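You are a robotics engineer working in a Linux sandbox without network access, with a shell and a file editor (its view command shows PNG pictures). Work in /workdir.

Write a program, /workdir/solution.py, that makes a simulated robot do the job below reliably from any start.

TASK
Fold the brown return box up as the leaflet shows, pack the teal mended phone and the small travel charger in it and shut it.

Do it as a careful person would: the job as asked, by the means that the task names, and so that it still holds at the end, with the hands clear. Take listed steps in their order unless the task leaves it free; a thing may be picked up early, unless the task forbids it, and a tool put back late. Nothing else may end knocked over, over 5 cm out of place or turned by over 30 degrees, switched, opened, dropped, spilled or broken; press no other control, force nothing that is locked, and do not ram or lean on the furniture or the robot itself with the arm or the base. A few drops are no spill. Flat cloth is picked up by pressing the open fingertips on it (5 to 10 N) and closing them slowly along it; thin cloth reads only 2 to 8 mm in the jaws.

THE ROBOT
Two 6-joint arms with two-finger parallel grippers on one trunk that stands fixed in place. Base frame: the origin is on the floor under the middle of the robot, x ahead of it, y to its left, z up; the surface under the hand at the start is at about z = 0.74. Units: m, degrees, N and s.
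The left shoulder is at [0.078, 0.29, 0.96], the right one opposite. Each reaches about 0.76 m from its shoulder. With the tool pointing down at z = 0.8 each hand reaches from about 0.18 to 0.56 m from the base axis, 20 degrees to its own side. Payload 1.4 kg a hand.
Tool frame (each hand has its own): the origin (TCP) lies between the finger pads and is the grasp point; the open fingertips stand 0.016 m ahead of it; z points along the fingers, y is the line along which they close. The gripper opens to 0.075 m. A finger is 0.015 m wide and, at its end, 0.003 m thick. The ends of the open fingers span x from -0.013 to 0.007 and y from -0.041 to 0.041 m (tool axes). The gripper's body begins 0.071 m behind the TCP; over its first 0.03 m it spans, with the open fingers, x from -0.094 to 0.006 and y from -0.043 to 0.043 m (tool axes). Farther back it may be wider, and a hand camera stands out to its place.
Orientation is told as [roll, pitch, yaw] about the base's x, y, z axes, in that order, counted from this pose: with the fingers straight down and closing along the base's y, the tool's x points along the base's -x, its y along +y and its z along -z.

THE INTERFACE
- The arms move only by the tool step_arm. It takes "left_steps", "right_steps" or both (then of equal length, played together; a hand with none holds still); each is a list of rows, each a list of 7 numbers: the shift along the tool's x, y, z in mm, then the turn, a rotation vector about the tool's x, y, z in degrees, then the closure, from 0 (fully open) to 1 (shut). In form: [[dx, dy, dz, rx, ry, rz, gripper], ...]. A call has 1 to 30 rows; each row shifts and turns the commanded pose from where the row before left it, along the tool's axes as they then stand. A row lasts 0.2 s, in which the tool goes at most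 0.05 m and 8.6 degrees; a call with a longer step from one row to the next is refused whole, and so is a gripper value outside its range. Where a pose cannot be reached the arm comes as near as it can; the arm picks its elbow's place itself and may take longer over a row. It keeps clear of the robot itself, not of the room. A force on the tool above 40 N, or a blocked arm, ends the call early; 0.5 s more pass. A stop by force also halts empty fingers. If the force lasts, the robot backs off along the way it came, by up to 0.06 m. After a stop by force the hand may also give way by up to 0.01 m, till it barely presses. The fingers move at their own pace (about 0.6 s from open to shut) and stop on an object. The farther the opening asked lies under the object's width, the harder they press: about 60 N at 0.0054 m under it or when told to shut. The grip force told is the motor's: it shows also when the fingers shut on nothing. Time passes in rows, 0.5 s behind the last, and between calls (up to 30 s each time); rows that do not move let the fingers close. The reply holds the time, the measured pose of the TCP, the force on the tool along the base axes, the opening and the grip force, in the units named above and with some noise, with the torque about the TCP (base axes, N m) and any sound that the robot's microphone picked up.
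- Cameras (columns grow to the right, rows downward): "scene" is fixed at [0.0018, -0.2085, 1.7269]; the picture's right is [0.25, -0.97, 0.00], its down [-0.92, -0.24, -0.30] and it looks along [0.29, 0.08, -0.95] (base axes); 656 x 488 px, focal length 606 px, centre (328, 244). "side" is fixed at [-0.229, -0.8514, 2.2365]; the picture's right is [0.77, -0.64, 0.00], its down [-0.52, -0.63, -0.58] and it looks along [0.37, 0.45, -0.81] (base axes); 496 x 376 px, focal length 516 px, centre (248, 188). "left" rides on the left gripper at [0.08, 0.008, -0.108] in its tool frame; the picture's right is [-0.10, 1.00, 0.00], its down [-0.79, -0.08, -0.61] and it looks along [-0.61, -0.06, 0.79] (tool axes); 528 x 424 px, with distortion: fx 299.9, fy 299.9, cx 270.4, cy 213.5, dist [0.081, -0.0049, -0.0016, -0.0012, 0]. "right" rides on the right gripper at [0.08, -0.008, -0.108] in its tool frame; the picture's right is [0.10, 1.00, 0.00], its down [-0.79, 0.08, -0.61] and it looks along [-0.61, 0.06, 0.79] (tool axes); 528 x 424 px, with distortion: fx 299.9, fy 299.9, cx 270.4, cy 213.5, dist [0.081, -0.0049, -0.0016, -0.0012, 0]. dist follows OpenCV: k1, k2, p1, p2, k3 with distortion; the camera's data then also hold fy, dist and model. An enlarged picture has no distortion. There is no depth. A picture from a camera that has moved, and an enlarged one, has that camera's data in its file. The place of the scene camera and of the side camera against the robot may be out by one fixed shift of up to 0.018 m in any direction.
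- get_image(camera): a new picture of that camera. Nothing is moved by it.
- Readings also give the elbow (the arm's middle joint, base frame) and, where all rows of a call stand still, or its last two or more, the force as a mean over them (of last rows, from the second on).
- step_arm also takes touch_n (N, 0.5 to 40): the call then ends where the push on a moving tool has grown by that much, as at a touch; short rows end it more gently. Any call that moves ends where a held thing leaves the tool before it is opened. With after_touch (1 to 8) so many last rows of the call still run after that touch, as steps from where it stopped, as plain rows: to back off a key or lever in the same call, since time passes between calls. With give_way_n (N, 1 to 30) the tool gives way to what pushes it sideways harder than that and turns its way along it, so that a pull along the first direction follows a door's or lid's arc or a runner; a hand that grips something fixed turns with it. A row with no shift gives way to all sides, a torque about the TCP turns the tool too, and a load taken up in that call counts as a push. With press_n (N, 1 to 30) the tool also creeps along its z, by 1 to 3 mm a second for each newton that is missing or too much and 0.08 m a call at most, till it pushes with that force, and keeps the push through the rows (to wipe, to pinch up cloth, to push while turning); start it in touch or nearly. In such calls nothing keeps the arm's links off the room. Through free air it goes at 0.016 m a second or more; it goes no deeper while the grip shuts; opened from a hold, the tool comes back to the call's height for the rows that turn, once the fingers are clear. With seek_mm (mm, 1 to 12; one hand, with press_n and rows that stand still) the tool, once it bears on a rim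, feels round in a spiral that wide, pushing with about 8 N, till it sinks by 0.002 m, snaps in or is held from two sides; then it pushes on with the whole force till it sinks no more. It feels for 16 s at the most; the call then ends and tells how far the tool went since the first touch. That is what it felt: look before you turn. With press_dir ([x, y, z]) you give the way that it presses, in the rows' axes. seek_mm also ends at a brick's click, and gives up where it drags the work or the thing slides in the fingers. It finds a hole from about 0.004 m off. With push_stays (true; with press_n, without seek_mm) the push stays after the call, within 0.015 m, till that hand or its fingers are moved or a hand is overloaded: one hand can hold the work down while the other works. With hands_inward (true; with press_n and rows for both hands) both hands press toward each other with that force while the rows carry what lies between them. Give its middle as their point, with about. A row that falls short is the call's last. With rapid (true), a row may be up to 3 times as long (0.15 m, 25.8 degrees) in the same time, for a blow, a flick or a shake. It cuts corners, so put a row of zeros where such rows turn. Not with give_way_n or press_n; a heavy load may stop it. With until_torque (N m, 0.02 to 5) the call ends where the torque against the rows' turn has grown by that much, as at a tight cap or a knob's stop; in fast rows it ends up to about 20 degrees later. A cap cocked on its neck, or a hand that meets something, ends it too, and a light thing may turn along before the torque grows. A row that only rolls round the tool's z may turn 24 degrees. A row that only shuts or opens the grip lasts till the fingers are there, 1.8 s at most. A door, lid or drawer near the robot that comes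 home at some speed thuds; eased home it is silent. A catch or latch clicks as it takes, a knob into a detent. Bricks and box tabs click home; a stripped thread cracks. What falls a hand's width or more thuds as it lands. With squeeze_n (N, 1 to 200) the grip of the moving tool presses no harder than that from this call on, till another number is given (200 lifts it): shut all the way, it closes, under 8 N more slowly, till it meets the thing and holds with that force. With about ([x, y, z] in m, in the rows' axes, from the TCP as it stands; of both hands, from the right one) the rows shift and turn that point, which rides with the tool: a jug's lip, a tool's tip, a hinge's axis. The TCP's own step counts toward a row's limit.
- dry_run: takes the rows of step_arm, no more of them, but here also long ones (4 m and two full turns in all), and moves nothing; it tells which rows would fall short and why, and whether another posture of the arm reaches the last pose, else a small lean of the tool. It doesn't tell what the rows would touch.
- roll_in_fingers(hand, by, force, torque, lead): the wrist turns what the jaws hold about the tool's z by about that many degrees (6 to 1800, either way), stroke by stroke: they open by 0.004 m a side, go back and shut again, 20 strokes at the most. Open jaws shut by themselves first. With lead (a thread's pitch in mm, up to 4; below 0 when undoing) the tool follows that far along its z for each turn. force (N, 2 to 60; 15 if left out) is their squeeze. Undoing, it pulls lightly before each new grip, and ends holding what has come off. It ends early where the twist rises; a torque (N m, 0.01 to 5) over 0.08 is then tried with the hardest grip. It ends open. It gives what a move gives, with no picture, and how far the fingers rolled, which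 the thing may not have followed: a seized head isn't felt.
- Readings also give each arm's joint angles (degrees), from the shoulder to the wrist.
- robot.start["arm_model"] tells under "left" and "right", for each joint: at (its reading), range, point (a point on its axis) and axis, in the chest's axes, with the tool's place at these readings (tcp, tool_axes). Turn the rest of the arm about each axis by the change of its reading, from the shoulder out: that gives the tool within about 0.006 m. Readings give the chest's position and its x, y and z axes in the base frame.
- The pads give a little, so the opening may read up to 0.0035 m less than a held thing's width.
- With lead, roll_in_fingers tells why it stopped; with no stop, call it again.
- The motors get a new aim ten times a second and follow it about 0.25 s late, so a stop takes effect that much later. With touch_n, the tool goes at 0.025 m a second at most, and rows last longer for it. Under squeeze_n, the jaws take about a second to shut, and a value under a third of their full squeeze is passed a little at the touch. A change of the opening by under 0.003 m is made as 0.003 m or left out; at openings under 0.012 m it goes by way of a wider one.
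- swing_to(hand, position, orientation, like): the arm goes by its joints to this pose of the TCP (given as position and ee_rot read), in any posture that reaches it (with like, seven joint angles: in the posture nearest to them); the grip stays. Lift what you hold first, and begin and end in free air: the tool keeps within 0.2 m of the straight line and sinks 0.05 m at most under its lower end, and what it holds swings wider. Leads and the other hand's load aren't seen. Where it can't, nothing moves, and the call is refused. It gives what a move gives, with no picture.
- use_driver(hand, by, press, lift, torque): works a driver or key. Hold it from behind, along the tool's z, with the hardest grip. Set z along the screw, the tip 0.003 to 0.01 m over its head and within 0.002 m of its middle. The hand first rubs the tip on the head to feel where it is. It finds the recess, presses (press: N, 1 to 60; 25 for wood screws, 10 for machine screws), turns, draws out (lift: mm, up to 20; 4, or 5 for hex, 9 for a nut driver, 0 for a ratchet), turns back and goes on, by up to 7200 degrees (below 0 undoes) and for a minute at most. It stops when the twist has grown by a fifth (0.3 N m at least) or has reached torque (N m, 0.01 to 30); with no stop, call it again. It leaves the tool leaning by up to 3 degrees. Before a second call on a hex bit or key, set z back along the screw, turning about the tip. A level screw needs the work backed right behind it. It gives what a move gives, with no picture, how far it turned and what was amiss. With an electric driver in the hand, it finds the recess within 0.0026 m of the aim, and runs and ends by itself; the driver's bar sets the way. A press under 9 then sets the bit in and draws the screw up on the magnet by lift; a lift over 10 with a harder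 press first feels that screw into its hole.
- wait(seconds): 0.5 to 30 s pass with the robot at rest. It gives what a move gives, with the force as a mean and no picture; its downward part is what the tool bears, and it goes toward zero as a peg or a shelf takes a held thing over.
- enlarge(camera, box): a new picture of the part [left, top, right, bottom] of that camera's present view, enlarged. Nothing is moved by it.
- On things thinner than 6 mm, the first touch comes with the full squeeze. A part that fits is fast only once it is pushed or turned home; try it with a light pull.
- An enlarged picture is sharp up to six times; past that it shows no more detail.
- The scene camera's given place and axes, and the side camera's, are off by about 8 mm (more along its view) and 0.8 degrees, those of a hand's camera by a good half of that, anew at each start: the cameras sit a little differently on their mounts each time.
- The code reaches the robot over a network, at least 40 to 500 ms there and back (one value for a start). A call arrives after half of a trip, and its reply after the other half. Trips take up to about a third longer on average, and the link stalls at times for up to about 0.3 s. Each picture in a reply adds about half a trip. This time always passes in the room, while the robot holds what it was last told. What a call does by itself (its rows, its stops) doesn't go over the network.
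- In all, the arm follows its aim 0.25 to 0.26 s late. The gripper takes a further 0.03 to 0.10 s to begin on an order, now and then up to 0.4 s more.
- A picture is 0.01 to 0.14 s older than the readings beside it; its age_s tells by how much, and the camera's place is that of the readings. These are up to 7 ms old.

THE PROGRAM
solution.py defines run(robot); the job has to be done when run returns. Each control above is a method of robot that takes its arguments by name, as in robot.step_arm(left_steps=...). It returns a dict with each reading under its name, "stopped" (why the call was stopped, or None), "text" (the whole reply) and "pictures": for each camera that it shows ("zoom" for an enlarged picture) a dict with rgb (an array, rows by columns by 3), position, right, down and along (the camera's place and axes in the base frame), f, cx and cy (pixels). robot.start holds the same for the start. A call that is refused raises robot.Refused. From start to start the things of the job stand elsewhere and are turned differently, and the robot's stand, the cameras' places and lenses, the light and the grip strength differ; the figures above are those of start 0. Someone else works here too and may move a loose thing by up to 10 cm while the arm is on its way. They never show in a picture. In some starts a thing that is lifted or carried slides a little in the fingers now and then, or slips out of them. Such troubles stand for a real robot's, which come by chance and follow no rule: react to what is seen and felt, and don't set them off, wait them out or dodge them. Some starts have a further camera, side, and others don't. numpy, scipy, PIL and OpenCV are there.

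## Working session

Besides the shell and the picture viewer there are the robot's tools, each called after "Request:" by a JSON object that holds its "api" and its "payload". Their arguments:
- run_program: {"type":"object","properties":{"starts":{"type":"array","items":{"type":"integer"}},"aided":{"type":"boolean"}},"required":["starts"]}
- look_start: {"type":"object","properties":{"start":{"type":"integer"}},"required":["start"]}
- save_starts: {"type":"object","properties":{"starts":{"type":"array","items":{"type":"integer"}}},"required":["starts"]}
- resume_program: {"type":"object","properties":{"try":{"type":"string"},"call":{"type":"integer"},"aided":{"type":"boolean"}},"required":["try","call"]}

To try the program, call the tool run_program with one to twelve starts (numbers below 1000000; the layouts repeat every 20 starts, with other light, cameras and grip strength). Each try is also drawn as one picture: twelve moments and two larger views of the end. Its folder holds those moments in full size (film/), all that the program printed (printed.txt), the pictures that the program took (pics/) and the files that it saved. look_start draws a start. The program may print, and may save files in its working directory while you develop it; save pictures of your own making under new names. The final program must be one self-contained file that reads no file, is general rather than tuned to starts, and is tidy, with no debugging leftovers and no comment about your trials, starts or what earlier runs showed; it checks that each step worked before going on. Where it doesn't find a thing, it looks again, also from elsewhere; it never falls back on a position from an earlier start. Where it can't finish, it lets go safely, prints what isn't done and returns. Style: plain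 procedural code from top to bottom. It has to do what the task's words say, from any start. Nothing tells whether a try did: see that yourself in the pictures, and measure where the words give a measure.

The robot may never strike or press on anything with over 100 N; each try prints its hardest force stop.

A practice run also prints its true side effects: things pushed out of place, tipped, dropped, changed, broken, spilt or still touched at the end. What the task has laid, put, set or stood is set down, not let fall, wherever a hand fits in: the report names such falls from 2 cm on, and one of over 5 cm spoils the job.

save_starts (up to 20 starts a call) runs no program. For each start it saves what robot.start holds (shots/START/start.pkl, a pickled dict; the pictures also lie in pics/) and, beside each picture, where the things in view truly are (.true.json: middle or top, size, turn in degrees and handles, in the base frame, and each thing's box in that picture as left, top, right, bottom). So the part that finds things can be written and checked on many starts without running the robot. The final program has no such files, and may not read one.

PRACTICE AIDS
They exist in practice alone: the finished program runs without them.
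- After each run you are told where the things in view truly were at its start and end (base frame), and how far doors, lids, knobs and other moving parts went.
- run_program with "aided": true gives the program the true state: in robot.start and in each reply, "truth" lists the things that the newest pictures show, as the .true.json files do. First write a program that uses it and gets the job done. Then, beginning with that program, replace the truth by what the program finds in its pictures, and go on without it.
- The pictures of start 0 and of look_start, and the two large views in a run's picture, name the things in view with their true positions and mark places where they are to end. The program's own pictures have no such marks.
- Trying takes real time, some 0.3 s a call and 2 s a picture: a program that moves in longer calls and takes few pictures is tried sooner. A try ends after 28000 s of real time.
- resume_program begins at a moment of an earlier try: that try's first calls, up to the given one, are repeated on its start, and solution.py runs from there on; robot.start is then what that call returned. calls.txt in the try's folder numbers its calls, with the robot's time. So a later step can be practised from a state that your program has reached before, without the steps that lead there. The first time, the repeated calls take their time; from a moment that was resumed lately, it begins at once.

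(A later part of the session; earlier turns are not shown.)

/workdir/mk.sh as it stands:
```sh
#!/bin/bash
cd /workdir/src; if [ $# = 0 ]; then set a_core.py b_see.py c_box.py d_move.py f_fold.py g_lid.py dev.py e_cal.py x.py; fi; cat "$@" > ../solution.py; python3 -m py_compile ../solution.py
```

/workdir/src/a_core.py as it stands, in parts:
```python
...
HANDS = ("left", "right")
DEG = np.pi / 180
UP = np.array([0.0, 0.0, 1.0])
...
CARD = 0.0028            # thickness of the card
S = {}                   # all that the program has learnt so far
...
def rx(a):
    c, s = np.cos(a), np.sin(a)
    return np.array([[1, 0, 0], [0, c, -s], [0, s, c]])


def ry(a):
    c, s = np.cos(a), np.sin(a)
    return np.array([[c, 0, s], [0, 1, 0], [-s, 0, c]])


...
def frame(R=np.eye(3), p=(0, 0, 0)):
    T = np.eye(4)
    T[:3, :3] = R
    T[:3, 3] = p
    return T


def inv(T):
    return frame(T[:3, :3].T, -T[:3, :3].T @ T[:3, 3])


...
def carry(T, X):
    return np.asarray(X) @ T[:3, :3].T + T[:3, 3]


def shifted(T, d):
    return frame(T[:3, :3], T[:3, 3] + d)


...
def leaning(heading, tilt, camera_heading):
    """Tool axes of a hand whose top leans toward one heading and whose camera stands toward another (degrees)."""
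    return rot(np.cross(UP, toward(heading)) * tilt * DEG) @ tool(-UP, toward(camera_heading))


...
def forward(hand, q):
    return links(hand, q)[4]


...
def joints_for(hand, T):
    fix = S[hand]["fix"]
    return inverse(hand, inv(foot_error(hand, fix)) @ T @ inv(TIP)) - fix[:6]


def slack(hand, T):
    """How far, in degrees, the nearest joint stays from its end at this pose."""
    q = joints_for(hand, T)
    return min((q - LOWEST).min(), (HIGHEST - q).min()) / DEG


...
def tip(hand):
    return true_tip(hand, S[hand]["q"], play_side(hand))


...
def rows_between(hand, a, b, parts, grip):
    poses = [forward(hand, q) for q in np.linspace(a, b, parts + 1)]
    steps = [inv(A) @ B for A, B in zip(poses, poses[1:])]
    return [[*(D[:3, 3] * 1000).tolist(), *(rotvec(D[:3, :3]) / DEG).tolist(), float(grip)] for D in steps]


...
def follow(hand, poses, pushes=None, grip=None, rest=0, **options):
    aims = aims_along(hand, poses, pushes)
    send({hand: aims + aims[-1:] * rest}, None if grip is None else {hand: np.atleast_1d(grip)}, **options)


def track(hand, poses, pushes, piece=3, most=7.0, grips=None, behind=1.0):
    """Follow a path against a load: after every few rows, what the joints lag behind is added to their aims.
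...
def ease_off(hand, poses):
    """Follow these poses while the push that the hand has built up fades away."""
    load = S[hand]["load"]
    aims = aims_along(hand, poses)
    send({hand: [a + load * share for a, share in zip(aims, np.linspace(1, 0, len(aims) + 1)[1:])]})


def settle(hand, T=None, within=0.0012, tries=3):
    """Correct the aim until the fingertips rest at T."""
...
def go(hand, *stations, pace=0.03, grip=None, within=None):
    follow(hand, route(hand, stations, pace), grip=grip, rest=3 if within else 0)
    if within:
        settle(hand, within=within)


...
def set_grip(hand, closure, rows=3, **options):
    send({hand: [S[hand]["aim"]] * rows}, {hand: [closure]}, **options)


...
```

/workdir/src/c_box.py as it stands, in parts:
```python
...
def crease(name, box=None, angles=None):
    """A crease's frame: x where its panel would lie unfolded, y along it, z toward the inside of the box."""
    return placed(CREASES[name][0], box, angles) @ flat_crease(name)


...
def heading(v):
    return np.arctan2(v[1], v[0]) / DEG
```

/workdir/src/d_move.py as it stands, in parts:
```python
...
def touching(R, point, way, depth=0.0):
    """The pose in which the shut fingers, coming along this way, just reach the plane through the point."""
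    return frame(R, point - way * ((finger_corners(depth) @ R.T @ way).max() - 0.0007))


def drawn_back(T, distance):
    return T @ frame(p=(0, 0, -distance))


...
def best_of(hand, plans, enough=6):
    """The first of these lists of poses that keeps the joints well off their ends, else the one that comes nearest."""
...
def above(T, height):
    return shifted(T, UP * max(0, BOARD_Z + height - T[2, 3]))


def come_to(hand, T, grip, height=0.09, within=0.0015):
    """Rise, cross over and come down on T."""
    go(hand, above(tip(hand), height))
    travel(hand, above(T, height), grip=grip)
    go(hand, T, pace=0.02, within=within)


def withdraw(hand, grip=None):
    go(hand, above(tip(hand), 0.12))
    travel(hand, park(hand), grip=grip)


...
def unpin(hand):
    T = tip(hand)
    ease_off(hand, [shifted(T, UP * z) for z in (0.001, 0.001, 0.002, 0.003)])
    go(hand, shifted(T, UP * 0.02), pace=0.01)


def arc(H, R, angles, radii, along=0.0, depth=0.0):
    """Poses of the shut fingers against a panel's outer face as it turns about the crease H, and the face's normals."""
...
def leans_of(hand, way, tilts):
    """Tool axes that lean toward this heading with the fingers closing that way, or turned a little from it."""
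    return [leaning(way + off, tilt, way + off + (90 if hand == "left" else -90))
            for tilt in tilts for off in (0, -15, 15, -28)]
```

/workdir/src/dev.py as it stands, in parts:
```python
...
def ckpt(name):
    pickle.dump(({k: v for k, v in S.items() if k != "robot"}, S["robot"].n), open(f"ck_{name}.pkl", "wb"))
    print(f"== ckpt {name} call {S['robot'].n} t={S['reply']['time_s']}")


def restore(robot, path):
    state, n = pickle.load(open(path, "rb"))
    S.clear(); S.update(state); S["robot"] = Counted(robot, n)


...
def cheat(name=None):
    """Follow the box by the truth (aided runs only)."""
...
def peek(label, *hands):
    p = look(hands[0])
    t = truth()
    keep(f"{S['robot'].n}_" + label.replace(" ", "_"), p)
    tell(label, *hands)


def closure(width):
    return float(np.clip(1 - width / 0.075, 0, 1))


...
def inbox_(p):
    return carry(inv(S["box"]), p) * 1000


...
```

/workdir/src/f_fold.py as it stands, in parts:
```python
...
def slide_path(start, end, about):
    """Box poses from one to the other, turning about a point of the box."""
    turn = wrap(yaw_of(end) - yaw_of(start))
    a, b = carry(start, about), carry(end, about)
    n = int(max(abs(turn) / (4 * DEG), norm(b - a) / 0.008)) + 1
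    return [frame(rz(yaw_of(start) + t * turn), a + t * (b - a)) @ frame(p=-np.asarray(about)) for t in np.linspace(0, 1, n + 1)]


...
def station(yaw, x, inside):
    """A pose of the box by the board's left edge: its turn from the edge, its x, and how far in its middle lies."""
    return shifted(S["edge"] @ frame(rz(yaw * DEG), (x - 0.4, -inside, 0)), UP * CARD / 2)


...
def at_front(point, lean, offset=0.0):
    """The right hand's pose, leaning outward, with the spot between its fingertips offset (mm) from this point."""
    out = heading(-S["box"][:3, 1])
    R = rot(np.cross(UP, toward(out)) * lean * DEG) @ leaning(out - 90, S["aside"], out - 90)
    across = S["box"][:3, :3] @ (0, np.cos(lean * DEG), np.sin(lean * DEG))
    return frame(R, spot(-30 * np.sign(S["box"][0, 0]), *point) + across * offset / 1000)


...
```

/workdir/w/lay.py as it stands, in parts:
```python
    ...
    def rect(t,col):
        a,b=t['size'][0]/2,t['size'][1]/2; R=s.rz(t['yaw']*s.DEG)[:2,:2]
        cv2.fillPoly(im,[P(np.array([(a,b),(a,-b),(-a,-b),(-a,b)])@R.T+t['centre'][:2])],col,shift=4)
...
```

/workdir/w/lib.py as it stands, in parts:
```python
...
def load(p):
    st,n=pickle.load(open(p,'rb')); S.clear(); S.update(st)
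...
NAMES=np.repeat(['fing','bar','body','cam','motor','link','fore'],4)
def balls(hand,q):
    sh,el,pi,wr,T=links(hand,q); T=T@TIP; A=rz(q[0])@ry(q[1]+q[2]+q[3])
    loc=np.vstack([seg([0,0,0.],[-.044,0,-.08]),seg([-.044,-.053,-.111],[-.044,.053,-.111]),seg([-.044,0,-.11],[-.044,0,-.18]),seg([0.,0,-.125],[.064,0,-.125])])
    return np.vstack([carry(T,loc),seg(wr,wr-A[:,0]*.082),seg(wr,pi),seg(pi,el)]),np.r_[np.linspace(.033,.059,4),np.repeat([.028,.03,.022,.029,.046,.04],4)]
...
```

```bash
cd /workdir && cat w/t24.py; cat w/lib.py; cat w/mont.py w/crop.py; ls runs/058_start6 | head -50; tail -20 runs/058_start6/printed.txt
```

```text
exec(open('/workdir/w/lib.py').read())
load('runs/058_start6/ck_ear.pkl')
for k in ("back","lid","flap","left wing","right wing"): S["angles"][k]=0
def best(f,cands): 
    r=[(min(f(c),12),-i,c) for i,c in enumerate(cands)]; m=max(r); return f"{m[0]:.0f}@{m[2]}"
for yaw in (35,45,55):
 for bx,by in ((0.42,0.0),(0.46,0.0),(0.42,0.08),(0.46,0.08),(0.42,0.14),(0.46,0.14),(0.42,0.2)):
  S["box"]=lying(bx,by,yaw*DEG)
  out=[]
  for name,hand in (("right wing","left"),("flap","left"),("left wing","right")):
    H=crease(name); o=heading(H[:3,0]); s=1 if hand=="left" else -1
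    def f(c):
        R=leaning(o+c[0],c[1],o+c[0]+s*c[2])
        poses=arc(H,R,[0,60,120,175],0.023,0)[0]
        return least_slack(hand,poses+[drawn_back(poses[0],0.03)])
    out.append(name+" "+best(f,[(off,50,cam) for off in (0,12,-12,24,-24,34,-34) for cam in (90,65)]))
  def g(c):
      S["aside"]=c; return slack("right",at_front((-58,20),0))
  out.append("hold "+best(g,[15,22,30,38]))
  out.append("rpin "+best(lambda c: slack("right",touching(leaning(c[0],c[1],c[0]-90),spot(0,155,1.4),-UP)),[(h,t) for t in (30,40) for h in (270+yaw,270,240)]))
  out.append("lpin "+best(lambda c: slack("left",touching(leaning(c[0],c[1],c[0]+90),spot(0,155,1.4),-UP)),[(h,20) for h in (yaw,60,90)]))
  print(yaw,bx,by," | ".join(out))
import pickle,sys,numpy as np
for f in ("a_core","b_see","c_box","d_move","f_fold","g_lid"): exec(open(f'/workdir/src/{f}.py').read())
np.set_printoptions(suppress=True, precision=1, linewidth=200)
def load(p):
    st,n=pickle.load(open(p,'rb')); S.clear(); S.update(st)
def seg(a,b,n=4): return np.array(a)+np.linspace(0,1,n)[:,None]*(np.array(b)-a)
NAMES=np.repeat(['fing','bar','body','cam','motor','link','fore'],4)
def balls(hand,q):
    sh,el,pi,wr,T=links(hand,q); T=T@TIP; A=rz(q[0])@ry(q[1]+q[2]+q[3])
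    loc=np.vstack([seg([0,0,0.],[-.044,0,-.08]),seg([-.044,-.053,-.111],[-.044,.053,-.111]),seg([-.044,0,-.11],[-.044,0,-.18]),seg([0.,0,-.125],[.064,0,-.125])])
    return np.vstack([carry(T,loc),seg(wr,wr-A[:,0]*.082),seg(wr,pi),seg(pi,el)]),np.r_[np.linspace(.033,.059,4),np.repeat([.028,.03,.022,.029,.046,.04],4)]
def gap(ql,qr):
    a,r=balls('left',ql); b,s=balls('right',qr)
    d=np.linalg.norm(a[:,None]-b[None],axis=2)-r[:,None]-s[None]
    i,j=np.unravel_index(d.argmin(),d.shape)
    return round(d.min()*1000),f"{NAMES[i]}-{NAMES[j]}"
def cmd(hand,T,f=(0,0,0)):
    q=joints_for(hand,T); return q+give(hand,q,np.array(f,float))
import sys,cv2,numpy as np
def mont(files,out,cols=2,w=656,gain=1.0):
    ims=[]
    for f in files:
        im=cv2.imread(f) if isinstance(f,str) else f
        h=int(w*0.78)
        s=min(w/im.shape[1],h/im.shape[0]); im=cv2.resize(im,None,fx=s,fy=s,interpolation=cv2.INTER_AREA if s<1 else cv2.INTER_CUBIC)
        if gain!=1: im=(255*(im/255.)**(1/gain)).astype(np.uint8)
        c=np.zeros((h,w,3),np.uint8); c[:im.shape[0],:im.shape[1]]=im[:h,:w]
        if isinstance(f,str): cv2.putText(c,f.split('/')[-1][:-4],(4,16),0,.55,(0,255,255),1,cv2.LINE_AA)
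        ims.append(c)
    while len(ims)%cols: ims.append(0*ims[0])
    cv2.imwrite(out,np.vstack([np.hstack(ims[i:i+cols]) for i in range(0,len(ims),cols)]))
if __name__=='__main__':
    mont(sys.argv[4:],'/workdir/w/m.png',int(sys.argv[1]),int(sys.argv[2]),float(sys.argv[3]))
import cv2, numpy as np, sys
x0,y0,x1,y1,z,cols=map(float,sys.argv[1:7]); cols=int(cols); ims=[]
for n in sys.argv[7:]:
    im=cv2.imread(n)[int(y0):int(y1),int(x0):int(x1)]
    im=cv2.resize((255*(im/255.)**.6).astype(np.uint8),None,fx=z,fy=z,interpolation=cv2.INTER_CUBIC)
    cv2.putText(im,n.split('/')[-1][2:-4],(5,20),0,.7,(0,255,255),1); ims.append(im)
while len(ims)%cols: ims.append(ims[0]*0)
cv2.imwrite("/workdir/w/m.png",np.vstack([np.hstack(ims[i:i+cols]) for i in range(0,len(ims),cols)]))
calls.txt
ck_back.pkl
ck_ear.pkl
ck_rwing.pkl
film
film.png
p_422_left_back_ear_peak.pkl
p_422_left_back_ear_peak.png
p_425_ear.pkl
p_425_ear.png
p_441_right_back_ear_peak.pkl
p_441_right_back_ear_peak.png
p_444_ear.pkl
p_444_ear.png
p_464_tilted.pkl
p_464_tilted.png
p_473_under.pkl
p_473_under.png
p_476_back_up.pkl
p_476_back_up.png
p_501_rocked.pkl
p_501_rocked.png
p_513_right_wing_peak.pkl
p_513_right_wing_peak.png
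p_back.pkl
p_back.png
p_rwing.pkl
p_rwing.png
pics
printed.txt
solution.py
left back ear peak ltip [-67.4  33.   16.8] w 0.0 F [ 2.3 -0.3  0.6] box [0.347, 0.14, 0.747] 2.0 tilt 0 | Lback ear 166, Lside 89, inner 88, front 91, top 91, Rside 89, Rback ear 79, Lwing 1 
ear ltip [-64.9  84.1  52.1] w 0.0 F [-0.4  0.2 -1. ] box [0.347, 0.14, 0.747] 2.0 tilt 0 | inner 88, front 91, top 91, Lback ear 90, Rfront ear 90, Rside 89, Lside 89, Rback ear 79, Lwing 1 
right back ear peak ltip [63.2 32.3 21.7] w 0.0 F [-3.6  1.2  1.1] box [0.347, 0.14, 0.747] 2.0 tilt 0 | Rback ear 160, Rside 89, inner 87, front 90, top 92, Lside 89, Lback ear 90, Lwing 1 
ear ltip [56.  85.3 49.4] w 0.0 F [-0.8  0.  -0.2] box [0.347, 0.14, 0.747] 2.0 tilt 0 | inner 86, front 89, Rback ear 89, top 93, Rside 89, Lfront ear 90, Lside 89, Lback ear 90 
== ckpt ear call 459 t=619.1
tilted rtip [-28.9 -58.1  22.1] w 9.0 F [-0.6  0.1  6.3] box [0.345, 0.038, 0.754] 2.0 tilt 6 | Lfront ear 90, top 93, front 89, inner 88, Lside 89, Lback ear 90, Rside 89, Rback ear 89, Lwing 1 
under ltip [ -6.4 232.5  -5.5] w 0.0 F [ 0.3  0.7 -0.9] box [0.345, 0.039, 0.747] 2.0 tilt 0 | Lfront ear 90, top 93, front 89, inner 88, Lside 89, lid 2, Rfront ear 90, Lwing 1, Lback ear 90, Rside 89 
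back up ltip [ -1.   31.3 125.4] w 0.0 F [0.2 2.  1. ] rtip [-29.  -57.1  22.1] w 9.0 F [-0.3 -2.5  6.9] box [0.346, 0.037, 0.748] 1.0 tilt 0 | Lfront ear 90, top 93, flap 1, front 90, inner 88, lid 19, Lside 89, Lwing 1, back 91, Lback ear 90, Rside 89 
back box [0.346, 0.037, 0.747] 2.0 tilt 0 | flap 1, Lwing 1, lid 7, Lback ear 90, back 42 
== ckpt back call 485 t=659.9
rocked ltip [100.9 185.2  -6.2] w 0.0 F [-0.1 -0.8 -0.3] rtip [ -1.3 146.8  -4.3] w 0.0 F [-0.9 -4.  23.9] box [0.345, 0.054, 0.792] 1.0 tilt 43 | lid 5, Rwing 27, back 38, flap 1, Lback ear 89, Rback ear 88, Lwing 1, Lside 89, Rside 89, top 91, inner 88, front 89 
right wing peak ltip [ 64.8 188.3   2.7] w 0.0 F [1.2 0.6 2.3] box [0.345, 0.055, 0.792] 1.0 tilt 43 | lid 5, Rwing 42, back 38, flap 1, Lback ear 89, Rback ear 88, Lwing 1, Lside 89, Rside 89, top 91, inner 88, front 89 
rwing box [0.345, 0.051, 0.785] 1.0 tilt 37 | flap 1, Lwing 1, lid 5, Rwing 39, Lback ear 89, back 38, Lside 89, Rback ear 88 
== ckpt rwing call 523 t=721.0
```

View /workdir/start0/pics/000_scene.png

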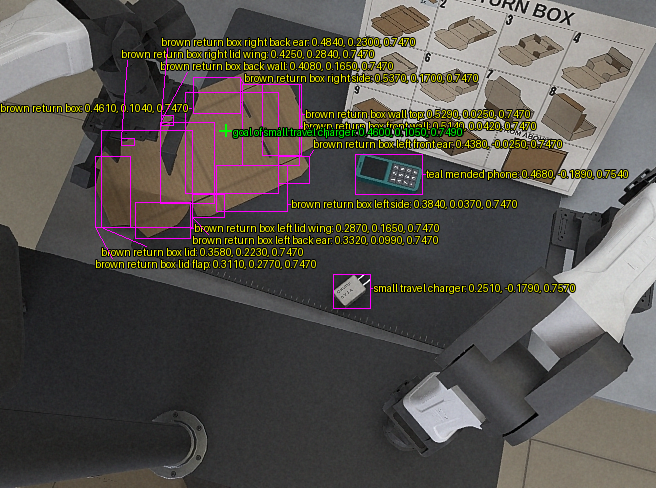

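```bash
cd /workdir && ls w/*.png | head -80; ls runs | head -70; ls runs/058_start6/film
```

```text
w/a.png
w/b.png
w/m.png
w/rect.png
w/sc0.png
w/sc12.png
w/sc16.png
w/sc4.png
w/sc8.png
002_start4
003_start4
004_start0
004_start15
004_start6
005_start4
006_start6
007_start6
008_start6
009_start6
010_start6
011_start6
012_start6
013_start6
014_start6
015_start6
016_start6
017_start6
018_start6
019_start6
020_start6
021_start6
022_start6
023_start6
024_start10
024_start13
024_start2
024_start6
025_start6
026_start6
027_start6
028_start6
029_start6
030_start6
031_start6
032_start6
033_start6
034_start6
035_start6
036_start6
037_start6
038_start6
039_start6
040_start6
041_start6
042_start6
043_start6
044_start6
045_start6
046_start6
047_start6
048_start6
049_start6
050_start6
051_start6
052_start6
053_start6
054_start6
055_start6
056_start1
056_start2
056_start6
057_start6
058_start6
059_start6
00_530s.png
01_558s.png
02_558s.png
03_588s.png
04_588s.png
05_619s.png
06_619s.png
07_652s.png
08_652s.png
09_686s.png
10_686s.png
11_721s.png
```

```bash
cd /workdir && ls runs/002_start4 runs/002_start4/pics runs/003_start4 runs/003_start4/pics | head -60; python3 -c "
import cv2
for f in ('w/a.png','w/b.png','w/rect.png'): print(f, cv2.imread(f).shape)"
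```

```text
runs/002_start4:
a.pkl
a_zoom.png
b.pkl
b1.pkl
b1_zoom.png
b2.pkl
b2_zoom.png
b_zoom.png
calls.txt
film
film.png
l0.pkl
l0_zoom.png
l1.pkl
l1_zoom.png
l2.pkl
l2_zoom.png
l3.pkl
l3_zoom.png
l4.pkl
l4_zoom.png
l5.pkl
l5_zoom.png
pics
printed.txt
solution.py

runs/002_start4/pics:
000_left.json
000_left.png
000_right.json
000_right.png
000_scene.json
000_scene.png
000_side.json
000_side.png
001_zoom.json
001_zoom.png
002_zoom.json
002_zoom.png
003_zoom.json
003_zoom.png
004_zoom.json
004_zoom.png
005_zoom.json
005_zoom.png
006_zoom.json
006_zoom.png
007_zoom.json
007_zoom.png
008_zoom.json
008_zoom.png
009_zoom.json
009_zoom.png
010_zoom.json
010_zoom.png

runs/003_start4:
calls.txt
w/a.png (976, 1312, 3)
w/b.png (976, 1312, 3)
w/rect.png (1760, 1200, 3)
```

View /workdir/runs/058_start6/film.png

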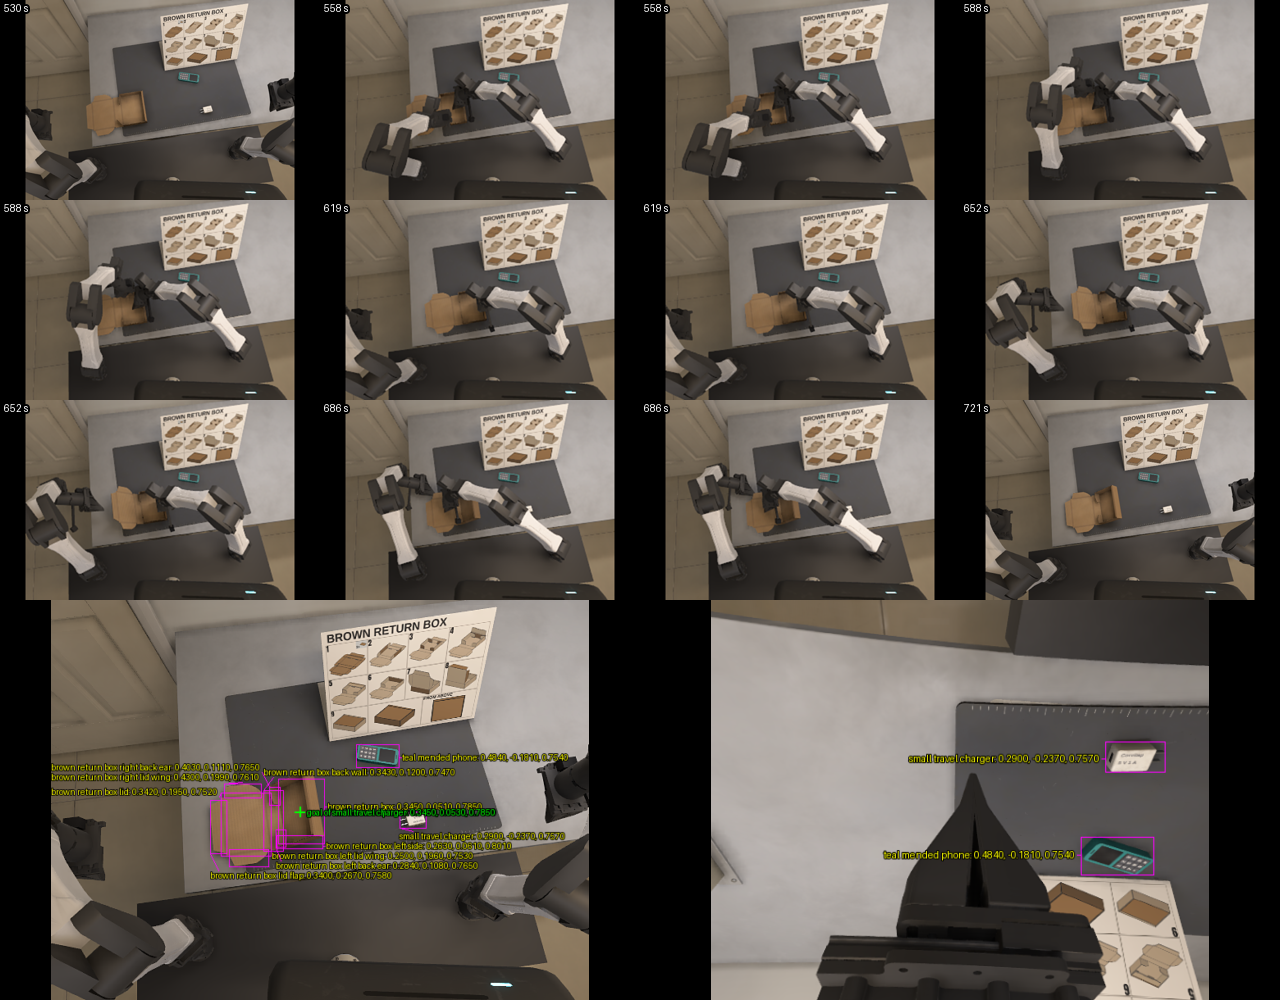

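```bash
cd /workdir && cat > src/g_lid.py <<'EOF'


def take_front(point=(-58.1, 20)):
    """Take the finished front wall between the right hand's fingers."""
    hold = at_front(point, 0)
    come_to("right", hold, closure(0.034))
    set_grip("right", 1.0, rows=5, squeeze_n=30)
    return inv(S["box"]) @ hold


def release_front():
    ease_off("right", [tip("right")] * 2)
    set_grip("right", closure(0.03), squeeze_n=200)
    withdraw("right")


def draw_tray(goal, hold):
    follow("right", [B @ hold for B in slide_path(S["box"], goal, (0, 0, 0))[1:]], rest=2)
    settle("right")
    S["box"] = goal


def raise_back(hold):
    """Tilt the tray so that the left hand gets under the lid's end, and swing the back wall upright with the lid on it."""
    pivot = S["box"] @ frame(p=(0, -0.063, 0))
    go("right", pivot @ frame(rx(6 * DEG)) @ inv(pivot) @ S["box"] @ hold, pace=0.004, within=0.002)
    H = crease("back")
    out = heading(H[:3, 0])
    angles, radii = np.r_[np.arange(2, 105, 3), 104], np.r_[np.linspace(0.172, 0.14, 20), [0.14] * 16]
    start, *poses = best_of("left", ([touching(R, carry(H, (0.205, 0, 0.001)), -UP)] + arc(H, R, angles, radii)[0]
                                     for R in leans_of("left", out, (52, 45))))
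    come_to("left", start, 1.0)
    go("left", poses[0], pace=0.008)
    follow("right", [S["box"] @ hold] * 3, [[(-UP * 4, None)]] * 3)
    follow("left", poses[1:], rest=2)
    peek("back up", "left", "right")
    follow("left", poses[:11:-1])
    go("left", drawn_back(tip("left"), 0.06))


def crease_flat(name, folder, along, radius, turns):
    """Rock the box onto its lid, so that a wing or the flap comes down on one hand's fingertips, and fold that flat."""
    pinner, sense = ("right", 1) if folder == "left" else ("left", -1)
    H = crease(name, angles={**S["angles"], "back": 0, "lid": 0})
    along *= np.sign(H[:3, 1] @ S["box"][:3, 1])
    angles = np.r_[np.arange(10, 179, 6), 178, 178]
    out = heading(H[:3, 0])

    def plan(R):
        under = touching(R, carry(H, (radius - 0.001, along, -CARD / 2)), -UP)
        return [shifted(drawn_back(under, 0.03), H[:3, 0] * 0.01), under] + arc(H, R, angles, radius, along)[0]

    start, under, *poses = best_of(folder, (plan(leaning(out + off, 50, out + off + sense * camera)) for off in turns for camera in (90, 65)))
    normals = arc(H, np.eye(3), angles, radius)[1]
    come_to(folder, start, 1.0, 0.14, 0.004)
    go(folder, under, pace=0.012, within=0.0015)

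    def rocking(R):
        panels = [crease("back") @ frame(ry(-angle * DEG)) for angle in np.linspace(S["angles"]["back"] + 14, 0, 16)]
        return [touching(R, carry(P, (0.094, 0, CARD / 2)), -P[:3, 2]) for P in panels]

    leans = [leaning(way, 30, way - 90) for way in (270, 240)] if pinner == "right" else [leaning(way, 20, way + 90) for way in (45, 60, 90)]
    rock = best_of(pinner, map(rocking, leans))
    come_to(pinner, rock[0], 1.0, 0.14)
    forces = np.r_[np.zeros(len(rock) - 3), np.linspace(1, 20, 8)]
    follow(pinner, rock + rock[-1:] * 5, [[(-UP * f, None)] for f in forces], rest=2)
    peek("rocked", folder, pinner)
    track(folder, poses, [[(n * 5, None)] for n in normals])
    peek(name + " peak", folder)
    ease_off(folder, poses[-5:10:-1])
    go(folder, drawn_back(tip(folder), 0.06), pace=0.01)
    unpin(pinner)
    follow(pinner, rock[-5::-1])
    for hand in (pinner, folder):
        go(hand, above(tip(hand), 0.16))
    withdraw("left")


def rock_back():
    """Ease the tray down onto the board again, with the right hand astride its front wall."""
    hinge = S["box"] @ frame(p=(0, 0.0616, 0))
    low = at_front((-58.1, 26), 0)
    poses = [frame(low[:3, :3], (hinge @ frame(rx(-tilt * DEG)) @ inv(hinge) @ low)[:3, 3]) for tilt in np.linspace(S["angles"]["back"], 0, 14)]
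    come_to("right", poses[0], closure(0.05), 0.16, 0.004)
    follow("right", poses[1:], grip=[closure(w) for w in np.linspace(0.05, 0.03, 13)], rest=1)
    peek("rocked back", "right")
    withdraw("right")
EOF
cat > src/x.py <<'EOF'


def run(robot):
    restore(robot, "/workdir/runs/058_start6/ck_ear.pkl")
    S["trace"] = None
    print(S["aside"], inbox_(tip("right")[:3, 3]))
    withdraw("left")
    draw_tray(station(48, 0.45, 0.14), S["hold"])
    cheat("diag")
    hold = inv(S["box"]) @ S["right"]["goal"]
    print(inbox_(tip("right")[:3, 3]))
    raise_back(hold)
    withdraw("left")
    release_front()
    cheat("back")
    ckpt("back")
    crease_flat("left wing", "right", 0.008, 0.022, (20, 34, 10, 0))
    rock_back()
    cheat("lwing")
    ckpt("lwing")
    crease_flat("right wing", "left", 0.008, 0.022, (12, 24, 34))
    rock_back()
    cheat("rwing")
    ckpt("rwing")
    crease_flat("flap", "left", 0.0, 0.023, (-12, -24, -34))
    rock_back()
    cheat("flap")
    ckpt("flap")
EOF
./mk.sh
```

```text
(no output)
```

Request:
{"api": "resume_program", "payload": {"try": "058_start6", "call": 459, "aided": true}}

```text
start 6: the program crashed; ended at 635 s after 13 calls; force stops 0; side effects: return box front is still touched; return box inner is still touched; picture: runs/060_start6/film.png
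truly, at the start (base frame, m): brown return box middle [0.405, 0.143, 0.747], turned -92.0 degrees; teal mended phone middle [0.484, -0.181, 0.754], turned -107.0 degrees; brown return box inside top [0.407, 0.143, 0.749], turned -92.0 degrees; small travel charger middle [0.29, -0.237, 0.757], turned 96.0 degrees; brown return box left front ear middle [0.327, 0.247, 0.747], turned to -0.0 degrees (shut 90.0, open 0.0); brown return box left side middle [0.409, 0.244, 0.747], turned to -0.0 degrees (shut 90.0, open 0.0); brown return box inner wall middle [0.278, 0.148, 0.747], turned to 0.0 degrees (shut 90.0, open 0.0); brown return box left back ear middle [0.489, 0.241, 0.747], turned to 0.0 degrees (shut 90.0, open 0.0); brown return box wall top middle [0.301, 0.147, 0.747], turned to 0.0 degrees (shut 90.0, open 0.0); brown return box front wall middle [0.324, 0.146, 0.747], turned to -0.0 degrees (shut 90.0, open 0.0)
truly, at the end (base frame, m): brown return box middle [0.446, 0.075, 0.754], turned 50.0 degrees; teal mended phone middle [0.484, -0.181, 0.754], turned -107.0 degrees; brown return box inside top [0.445, 0.076, 0.756], turned 50.0 degrees; small travel charger middle [0.29, -0.237, 0.757], turned 96.0 degrees; brown return box left front ear middle [0.454, -0.007, 0.768], turned to 89.5 degrees (shut 90.0, open 0.0); brown return box wall top middle [0.493, 0.035, 0.787], turned to 92.8 degrees (shut 90.0, open 0.0); brown return box front wall middle [0.494, 0.034, 0.768], turned to 89.4 degrees (shut 90.0, open 0.0); brown return box inner wall middle [0.489, 0.038, 0.768], turned to 87.8 degrees (shut 90.0, open 0.0); brown return box left side middle [0.394, 0.012, 0.773], turned to 89.3 degrees (shut 90.0, open 0.0); brown return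 box lid flap middle [0.272, 0.223, 0.776], turned to -0.0 degrees (shut 90.0, open 0.0); brown return box left back ear middle [0.364, 0.067, 0.779], turned to 89.5 degrees (shut 90.0, open 0.0); brown return box right side middle [0.5, 0.136, 0.774], turned to 89.3 degrees (shut 90.0, open 0.0); black work board middle [0.486, -0.124, 0.743], turned -88.0 degrees; brown return box back wall middle [0.384, 0.128, 0.762], turned to -0.1 degrees (shut 90.0, open 0.0); brown return box right back ear middle [0.441, 0.157, 0.78], turned to 88.6 degrees (shut 90.0, open 0.0); brown return box lid middle [0.327, 0.177, 0.769], turned to -0.0 degrees (shut 90.0, open 0.0)
truly, parts that move: brown return box left front ear turns from 90 (shut) to 0 (open) degrees: -0 at the start, -0 to 89.5 on the way, 89.5 at the end; brown return box left side turns from 90 (shut) to 0 (open) degrees: -0 at the start, -0 to 89.3 on the way, 89.3 at the end; brown return box inner wall turns from 90 (shut) to 0 (open) degrees: 0 at the start, 0 to 91 on the way, 87.8 at the end; brown return box left back ear turns from 90 (shut) to 0 (open) degrees: 0 at the start, 0 to 166.4 on the way, 89.5 at the end; brown return box wall top turns from 90 (shut) to 0 (open) degrees: 0 at the start, 0 to 92.8 on the way, 92.8 at the end; brown return box front wall turns from 90 (shut) to 0 (open) degrees: -0 at the start, -0 to 90.6 on the way, 89.4 at the end; brown return box lid flap turns from 90 (shut) to 0 (open) degrees: -0 at the start, -0 to -0 on the way, -0 at the end; brown return box left lid wing turns from 90 (shut) to 0 (open) degrees: 1.3 at the start, 1.3 to 1.3 on the way, 1.3 at the end
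15 [-28.8 -53.4  22. ]
diag box [0.442, 0.076, 0.748] 50.0 tilt 0 | top 93, front 89, inner 88, Lside 89, Lback ear 90, Rside 89, Rback ear 89, Lwing 1 
[-27.3 -60.5  22.8]
Traceback (most recent call last):
  File "solution.py", line 1405, in run
    raise_back(hold)
    ~~~~~~~~~~^^^^^^
  File "solution.py", line 1187, in raise_back
    come_to("left", start, 1.0)
    ~~~~~~~^^^^^^^^^^^^^^^^^^^^
  File "solution.py", line 804, in come_to
    travel(hand, above(T, height), grip=grip)
    ~~~~~~^^^^^^^^^^^^^^^^^^^^^^^^^^^^^^^^^^^
  File "solution.py", line 794, in travel
    follow(hand, poses, grip=grip)
    ~~~~~~^^^^^^^^^^^^^^^^^^^^^^^^
  File "solution.py", line 287, in follow
    send({hand: aims + aims[-1:] * rest}, None if grip is None else {hand: np.atleast_1d(grip)}, **options)
    ~~~~^^^^^^^^^^^^^^^^^^^^^^^^^^^^^^^^^^^^^^^^^^^^^^^^^^^^^^^^^^^^^^^^^^^^^^^^^^^^^^^^^^^^^^^^^^^^^^^^^^^
  File "solution.py", line 253, in send
    raise GiveUp(str({k: v for k, v in reply.items() if "out of reach" in k}))
<run_path>.GiveUp: {'left hand out of reach, approached as far as the arm can': "row 7 (row 7: the arm would meet the robot's body; short by 0.011 m and 3.0 degrees)"}
```

```bash
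cd /workdir && cat > src/x.py <<'EOF'


def run(robot):
    restore(robot, "/workdir/runs/058_start6/ck_back.pkl")
    rng = np.random.default_rng(1)
    out = []
    for k in range(150):
        hand = HANDS[k % 2]
        s = 1 if hand == "left" else -1
        for _ in range(200):
            y = s * rng.uniform(-0.15, 0.36)
            R = leaning(rng.uniform(90, 270), rng.uniform(0, 58), rng.uniform(60, 300))
            z = rng.choice([0.75, 0.76, 0.8, 0.85, 0.9])
            way = [frame(R, (x, y, z)) for x in np.arange(0.40, 0.15, -0.0125)]
            ok = np.minimum.accumulate([slack(hand, T) for T in way]) > 2
            if ok.sum() > 10: break
        way = way[:ok.sum()]
        a, b = S[hand]["aim"], joints_for(hand, way[0])
        up = joints_for(hand, above(way[0], 0.2))
        qs = [a] + list(np.linspace(a, up, 8)[1:]) + [joints_for(hand, T) for T in way]
        rows = [rows_between(hand, p, q, 1, 1.0)[0] for p, q in zip(qs, qs[1:])]
        try:
            r = robot.dry_run(**{hand + "_steps": rows})
        except robot.Refused as e:
            print("refused", e); continue
        if k < 6: print(r["text"][:400])
        out.append((hand, qs[1:], r["text"]))
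    pickle.dump(out, open("probe.pkl", "wb"))
EOF
./mk.sh
```

```text
(no output)
```

Request:
{"api": "resume_program", "payload": {"try": "058_start6", "call": 485}}

```text
start 6: the program ran to its end; ended at 680 s after 150 calls; force stops 0; side effects: none; picture: runs/061_start6/film.png
truly, at the start (base frame, m): brown return box middle [0.405, 0.143, 0.747], turned -92.0 degrees; teal mended phone middle [0.484, -0.181, 0.754], turned -107.0 degrees; brown return box inside top [0.407, 0.143, 0.749], turned -92.0 degrees; small travel charger middle [0.29, -0.237, 0.757], turned 96.0 degrees; brown return box left front ear middle [0.327, 0.247, 0.747], turned to -0.0 degrees (shut 90.0, open 0.0); brown return box left side middle [0.409, 0.244, 0.747], turned to -0.0 degrees (shut 90.0, open 0.0); brown return box inner wall middle [0.278, 0.148, 0.747], turned to 0.0 degrees (shut 90.0, open 0.0); brown return box left back ear middle [0.489, 0.241, 0.747], turned to 0.0 degrees (shut 90.0, open 0.0); brown return box wall top middle [0.301, 0.147, 0.747], turned to 0.0 degrees (shut 90.0, open 0.0); brown return box front wall middle [0.324, 0.146, 0.747], turned to -0.0 degrees (shut 90.0, open 0.0)
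truly, at the end (base frame, m): brown return box middle [0.346, 0.037, 0.747], turned 2.0 degrees; teal mended phone middle [0.484, -0.181, 0.754], turned -107.0 degrees; brown return box inside top [0.346, 0.039, 0.749], turned 2.0 degrees; small travel charger middle [0.29, -0.237, 0.757], turned 96.0 degrees; brown return box lid flap middle [0.341, 0.212, 0.87], turned to 1.4 degrees (shut 90.0, open 0.0); brown return box left lid wing middle [0.251, 0.164, 0.818], turned to 1.3 degrees (shut 90.0, open 0.0); brown return box lid middle [0.342, 0.165, 0.816], turned to 6.6 degrees (shut 90.0, open 0.0); brown return box right lid wing middle [0.434, 0.169, 0.818], turned to 0.1 degrees (shut 90.0, open 0.0); brown return box left back ear middle [0.285, 0.094, 0.767], turned to 89.6 degrees (shut 90.0, open 0.0); brown return box back wall middle [0.344, 0.113, 0.761], turned to 42.0 degrees (shut 90.0, open 0.0)
truly, parts that move: brown return box left front ear turns from 90 (shut) to 0 (open) degrees: -0 at the start, -0 to -0 on the way, -0 at the end; brown return box left side turns from 90 (shut) to 0 (open) degrees: -0 at the start, -0 to -0 on the way, -0 at the end; brown return box inner wall turns from 90 (shut) to 0 (open) degrees: 0 at the start, 0 to 0 on the way, 0 at the end; brown return box left back ear turns from 90 (shut) to 0 (open) degrees: 0 at the start, 0 to 89.6 on the way, 89.6 at the end; brown return box wall top turns from 90 (shut) to 0 (open) degrees: 0 at the start, 0 to 0 on the way, 0 at the end; brown return box front wall turns from 90 (shut) to 0 (open) degrees: -0 at the start, -0 to -0 on the way, -0 at the end; brown return box lid flap turns from 90 (shut) to 0 (open) degrees: 1.4 at the start, 1.4 to 1.4 on the way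, 1.4 at the end; brown return box left lid wing turns from 90 (shut) to 0 (open) degrees: 1.3 at the start, 1.3 to 1.3 on the way, 1.3 at the end
left hand would fall short: row 6, 7, 17, 18, 19, 20, 21, 22, 23, 24, 25, 26, 27 (row 6: joint 4 at its end (1 is at the shoulder); short by 0.039 m and 3.0 degrees; no clear posture reaches the last pose from here)
right hand would fall short: row 23 (row 23: the arm would meet the robot's body; short by 0.007 m and 0.0 degrees; no clear posture reaches the last pose from here; it does with the tool turned by [-11.0, 10.0, 0.0] degrees about the base axes)
left hand would fall short: row 26, 27 (row 26: the arm would meet the robot's body; short by 0.008 m and 0.0 degrees; no clear posture reaches the last pose from here)
right hand would fall short: row 6, 7, 26, 27 (row 6: joint 4 at its end (1 is at the shoulder); short by 0.02 m and 4.0 degrees; no clear posture reaches the last pose from here)
left hand would fall short: row 15, 16, 17, 18, 19, 20, 21 (row 15: the arm would meet the robot's body; short by 0.009 m and 0.0 degrees; no clear posture reaches the last pose from here)
every row is in reach
```

```bash
cd /workdir && cat > w/t25.py <<'EOF'
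exec(open('/workdir/w/lib.py').read())
load('runs/058_start6/ck_back.pkl')
P=pickle.load(open('runs/061_start6/probe.pkl','rb'))
data=[]
for hand,qs,text in P:
    m=re.search(r"row ([\d, ]+) \(",text)
    bad=[int(x) for x in m[1].split(',')] if m else []
    late=[b for b in bad if b>8]
    if 8 in bad: continue
    first=late[0] if late else None
    for i in range(8,(first or len(qs)+1)):
        data.append((hand,qs[i-1],0))
    if first: data.append((hand,qs[first-1],1))
pickle.dump(data,open('w/body.pkl','wb'))
for hand,q,b in data:
    if b:
        c,r=balls(hand,q)
        d=np.c_[c[:,0]-r,c[:,2]-r]
        low=d[:,1]<0.89
        if not low.any(): print(hand,'none low',forward(hand,q)[:3,3]*1000); continue
        i=np.where(low)[0][d[low,0].argmin()]
        print(hand,NAMES[i],c[i]*1000,d[i]*1000)
EOF
python3 w/t25.py | sort -k2,2 | head -100
```

```text
left bar [ 98.9 -99.1 917.5] [ 70.9 889.5]
left bar [131.  201.5 909.2] [103.  881.2]
left bar [138.1 164.3 902.5] [110.1 874.5]
left bar [144.8 186.3 811.8] [116.8 783.8]
left bar [145.1  59.4 849.1] [117.1 821.1]
left bar [145.6  30.8 872.7] [117.6 844.7]
left bar [148.2   3.9 868.3] [120.2 840.3]
left bar [160.9 326.7 858. ] [132.9 830. ]
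left bar [161.3 -47.5 860.7] [133.3 832.7]
left bar [161.4 -13.  863.8] [133.4 835.8]
right bar [ 123.8 -139.9  908. ] [ 95.8 880. ]
right bar [ 150.1 -394.8  839. ] [122.1 811. ]
right bar [ 152.6 -195.6  857.8] [124.6 829.8]
right bar [ 155.7 -109.5  866.1] [127.7 838.1]
right bar [ 160.7 -162.3  784.7] [132.7 756.7]
right bar [ 166.7 -247.9  913.1] [138.7 885.1]
right bar [144.2 -85.3 846. ] [116.2 818. ]
right bar [162.1   6.8 860.2] [134.1 832.2]
left cam [ 88.  113.7 893.1] [ 66.  871.1]
left cam [105.5 142.7 882.6] [ 83.5 860.6]
left cam [113.   99.6 895.9] [ 91.  873.9]
left cam [117.3 218.3 896. ] [ 95.3 874. ]
left cam [122.6 258.3 905.1] [100.6 883.1]
left cam [122.9 204.9 892. ] [100.9 870. ]
left cam [124.6 259.7 884.4] [102.6 862.4]
left cam [126.8 198.1 897. ] [104.8 875. ]
left cam [127.3  29.  872.1] [105.3 850.1]
left cam [142.  152.2 876.4] [120.  854.4]
left cam [176.8 298.8 866.1] [154.8 844.1]
left cam [182.3 316.7 859.9] [160.3 837.9]
left cam [183.8 235.8 821.3] [161.8 799.3]
left cam [184.4 178.5 854.9] [162.4 832.9]
left cam [188.  349.2 846.7] [166.  824.7]
left cam [190.1 286.8 866. ] [168.1 844. ]
left cam [191.  -18.1 856.3] [169.  834.3]
left cam [194.8  10.5 860.9] [172.8 838.9]
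left cam [194.8 122.4 830.3] [172.8 808.3]
left cam [197.2  65.5 812.7] [175.2 790.7]
left cam [197.3  13.9 828.1] [175.3 806.1]
left cam [198.8 -64.2 850.9] [176.8 828.9]
left cam [200.4 -51.8 828.9] [178.4 806.9]
left cam [203.1 181.  844.5] [181.1 822.5]
left cam [204.    9.  820.8] [182.  798.8]
right cam [  77.6 -411.8  888.5] [ 55.6 866.5]
right cam [  93.6 -116.4  888. ] [ 71.6 866. ]
right cam [  97.2 -431.8  893.6] [ 75.2 871.6]
right cam [  99.6 -149.7  874.8] [ 77.6 852.8]
right cam [ 112.4 -123.   873.4] [ 90.4 851.4]
right cam [ 112.5 -171.4  873.8] [ 90.5 851.8]
right cam [ 123.9 -310.7  869.3] [101.9 847.3]
right cam [ 132.5 -277.1  877.9] [110.5 855.9]
right cam [ 136.4 -182.1  859.1] [114.4 837.1]
right cam [ 138.3 -280.3  871.6] [116.3 849.6]
right cam [ 142.9 -188.6  895.8] [120.9 873.8]
right cam [ 146.8 -148.6  881.1] [124.8 859.1]
right cam [ 148.  -305.6  886.3] [126.  864.3]
right cam [ 149.5 -192.3  883.7] [127.5 861.7]
right cam [ 169.5 -294.7  854. ] [147.5 832. ]
right cam [ 180.4 -389.5  836.1] [158.4 814.1]
right cam [ 192.  -146.5  836.6] [170.  814.6]
right cam [ 193.7 -243.   841.9] [171.7 819.9]
right cam [ 195.2 -325.8  853.1] [173.2 831.1]
right cam [ 198.3 -136.5  848. ] [176.3 826. ]
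right cam [ 198.6 -203.4  810.3] [176.6 788.3]
right cam [ 81.3 -62.3 896.6] [ 59.3 874.6]
right cam [104.6  -5.1 867.6] [ 82.6 845.6]
right cam [111.2 -75.9 871.6] [ 89.2 849.6]
right cam [122.7 -86.  891.6] [100.7 869.6]
right cam [124.5 127.1 907.8] [102.5 885.8]
right cam [127.5 -53.1 872.3] [105.5 850.3]
right cam [139.4 -34.7 887.5] [117.4 865.5]
right cam [176.5  81.  867.3] [154.5 845.3]
right cam [195.5  31.8 833.4] [173.5 811.4]
right cam [199.6 -50.2 860.3] [177.6 838.3]
left fing [122.   36.5 933.7] [ 71.6 883.3]
left fing [166.2   7.3 854.5] [133.2 821.5]
left fing [166.5 161.8 853.6] [133.5 820.6]
left fing [178.8   2.4 938.1] [119.8 879.1]
left fing [179.  128.2 803. ] [146. 770.]
left fing [179.1 -90.  804.7] [146.1 771.7]
left fing [179.5  60.9 939.1] [120.5 880.1]
left fing [180.2 171.1 802.8] [147.2 769.8]
left fing [181.8 286.2 948.3] [122.8 889.3]
left fing [192.5 260.2 853. ] [159.5 820. ]
left fing [203.7 409.1 938.1] [144.7 879.1]
left fing [216.6 188.3 902.6] [183.6 869.6]
left fing [225.1 242.7 923.3] [183.5 881.6]
right fing [ 169.2 -122.6  852.5] [136.2 819.5]
right fing [ 187.2 -262.7  929.8] [128.2 870.8]
right fing [ 194.9 -184.8  939.8] [135.9 880.8]
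right fing [ 201.5 -195.7  926.4] [142.5 867.4]
right fing [ 215.4 -262.9  886.4] [156.4 827.4]
right fing [ 232.8 -202.2  927.4] [173.8 868.4]
right fing [ 267.3 -300.9  927. ] [208.3 868. ]
right fing [145.8 112.1 927.7] [ 86.8 868.7]
right fing [172.4  -4.6 847.2] [139.4 814.2]
left link [151.2 124.1 914. ] [105.2 868. ]
left link [171.7 -93.1 931.1] [125.7 885.1]
left link [175.4 147.3 931.4] [129.4 885.4]
left link [181.3  -8.1 920.6] [135.3 874.6]
```

```bash
cd /workdir && cat > w/t26.py <<'EOF'
exec(open('/workdir/w/lib.py').read())
load('runs/058_start6/ck_back.pkl')
data=pickle.load(open('w/body.pkl','rb'))
b=np.array([d[2] for d in data])
C=np.array([balls(h,q)[0] for h,q,_ in data]); r0=balls('left',data[0][1])[1]
from scipy.optimize import minimize
def dist(x):
    X0,Z0,Z1=x[:3]
    r=r0+np.repeat(x[3:10],4)
    dx=C[...,0]-X0; dz=np.maximum(C[...,2]-Z0,Z1-C[...,2])
    d=np.hypot(np.maximum(dx,0),np.maximum(dz,0))+np.minimum(np.maximum(dx,dz),0)-r
    return d
def loss(x):
    d=dist(x).min(1)*1000
    return np.log1p(np.exp(np.clip(np.where(b,d,-d)/3,-30,30))).sum()+((x[3:]*1000/10)**2).sum()
res=minimize(loss,np.r_[.13,.87,.6,np.zeros(7)],method='Powell')
print(res.x*1000,res.fun)
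D=dist(res.x); d=D.min(1)*1000
print('bad:',np.sort(d[b==1])[::-1][:40]); print('ok:',np.sort(d[b==0])[:40])
for i in np.where((b==1)&(d>10))[0]:
    h,q,_=data[i]; T=forward(h,q); print(h,d[i].round(),NAMES[D[i].argmin()],T[:3,3]*1000,T[:3,2]*10,T[:3,0]*10,C[i,19]*1000,C[i,15]*1000)
EOF
python3 w/t26.py
```

```text
[167.4 832.6 830.8  -5.5 -21.8   4.5  10.    0.  -11.3   0. ] 252.60485571070927
bad: [65.2 58.1 57.4 56.7 42.7 42.1 40.5 21.3 10.4  8.4  7.5  7.4  7.   5.9  5.7  5.3  5.3  5.2  4.8  4.3  3.9  3.2  2.8  2.7  2.7  2.5  2.5  2.2  1.9  1.4  1.2  1.   0.9  0.9 -0.8 -0.9 -2.1 -2.2 -2.3
 -2.6]
ok: [-12.5 -11.1  -9.7  -6.5  -6.3  -6.3  -6.   -5.3  -4.9  -4.5  -3.6  -3.3  -3.1  -3.1  -3.   -3.   -2.8  -2.7  -2.3  -2.   -1.8  -1.7  -1.7  -1.6  -1.2  -0.8  -0.7  -0.4  -0.3   0.    0.5   0.8   1.
   1.1   1.2   1.8   2.    2.2   2.4   2.5]
right 21.0 fing [ 210.  -172.1  859.5] [ 2.5  6.  -7.6] [-8.8 -1.9 -4.4] [ 278.6 -246.3 1042. ] [ 126.8 -249.9  914.3]
left 58.0 fing [213.7 194.4 917.1] [ 1.8 -3.8 -9.1] [-9.5  1.6 -2.6] [ 300.2  228.5 1103.7] [132.9 246.5 999.2]
right 10.0 cam [ 297.9 -112.2  810.6] [ 5.8 -2.  -7.9] [-5.4  6.3 -5.6] [275.5 -46.1 988.6] [199.6 -50.2 860.3]
left 57.0 fing [205.4 334.5 916.6] [ 3.5 -6.6 -6.7] [-4.6 -7.4  4.9] [205.8 537.1 966.5] [ 138.1  358.6 1020.8]
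left 42.0 fing [156.5  60.6 911.9] [ 7.8 -1.3 -6.1] [1.8 9.8 0.3] [   5.2  -42.7 1011.6] [ 82.6 137.3 979.9]
left 41.0 cam [235.6 292.7 860.1] [ 5.5  5.8 -6.1] [-8.3  4.5 -3.3] [238.8 118.8 971.8] [122.6 258.3 905.1]
left 43.0 fing [155.  351.2 915.3] [ 0.8  6.2 -7.8] [-7.2  5.8  3.9] [ 237.8  179.5 1000.1] [ 100.6  320.4 1025.2]
left 65.0 fing [222.5 257.9 913.7] [ 5.   2.7 -8.3] [-5.4  8.4 -0.5] [ 216.   114.  1064.4] [ 134.1  282.5 1000.7]
right 57.0 fing [ 245.3 -336.4  861.4] [ 3.1 -4.2 -8.5] [-9.5 -1.9 -2.5] [ 313.2 -239.5 1033.2] [ 150.9 -303.1  938.6]
```

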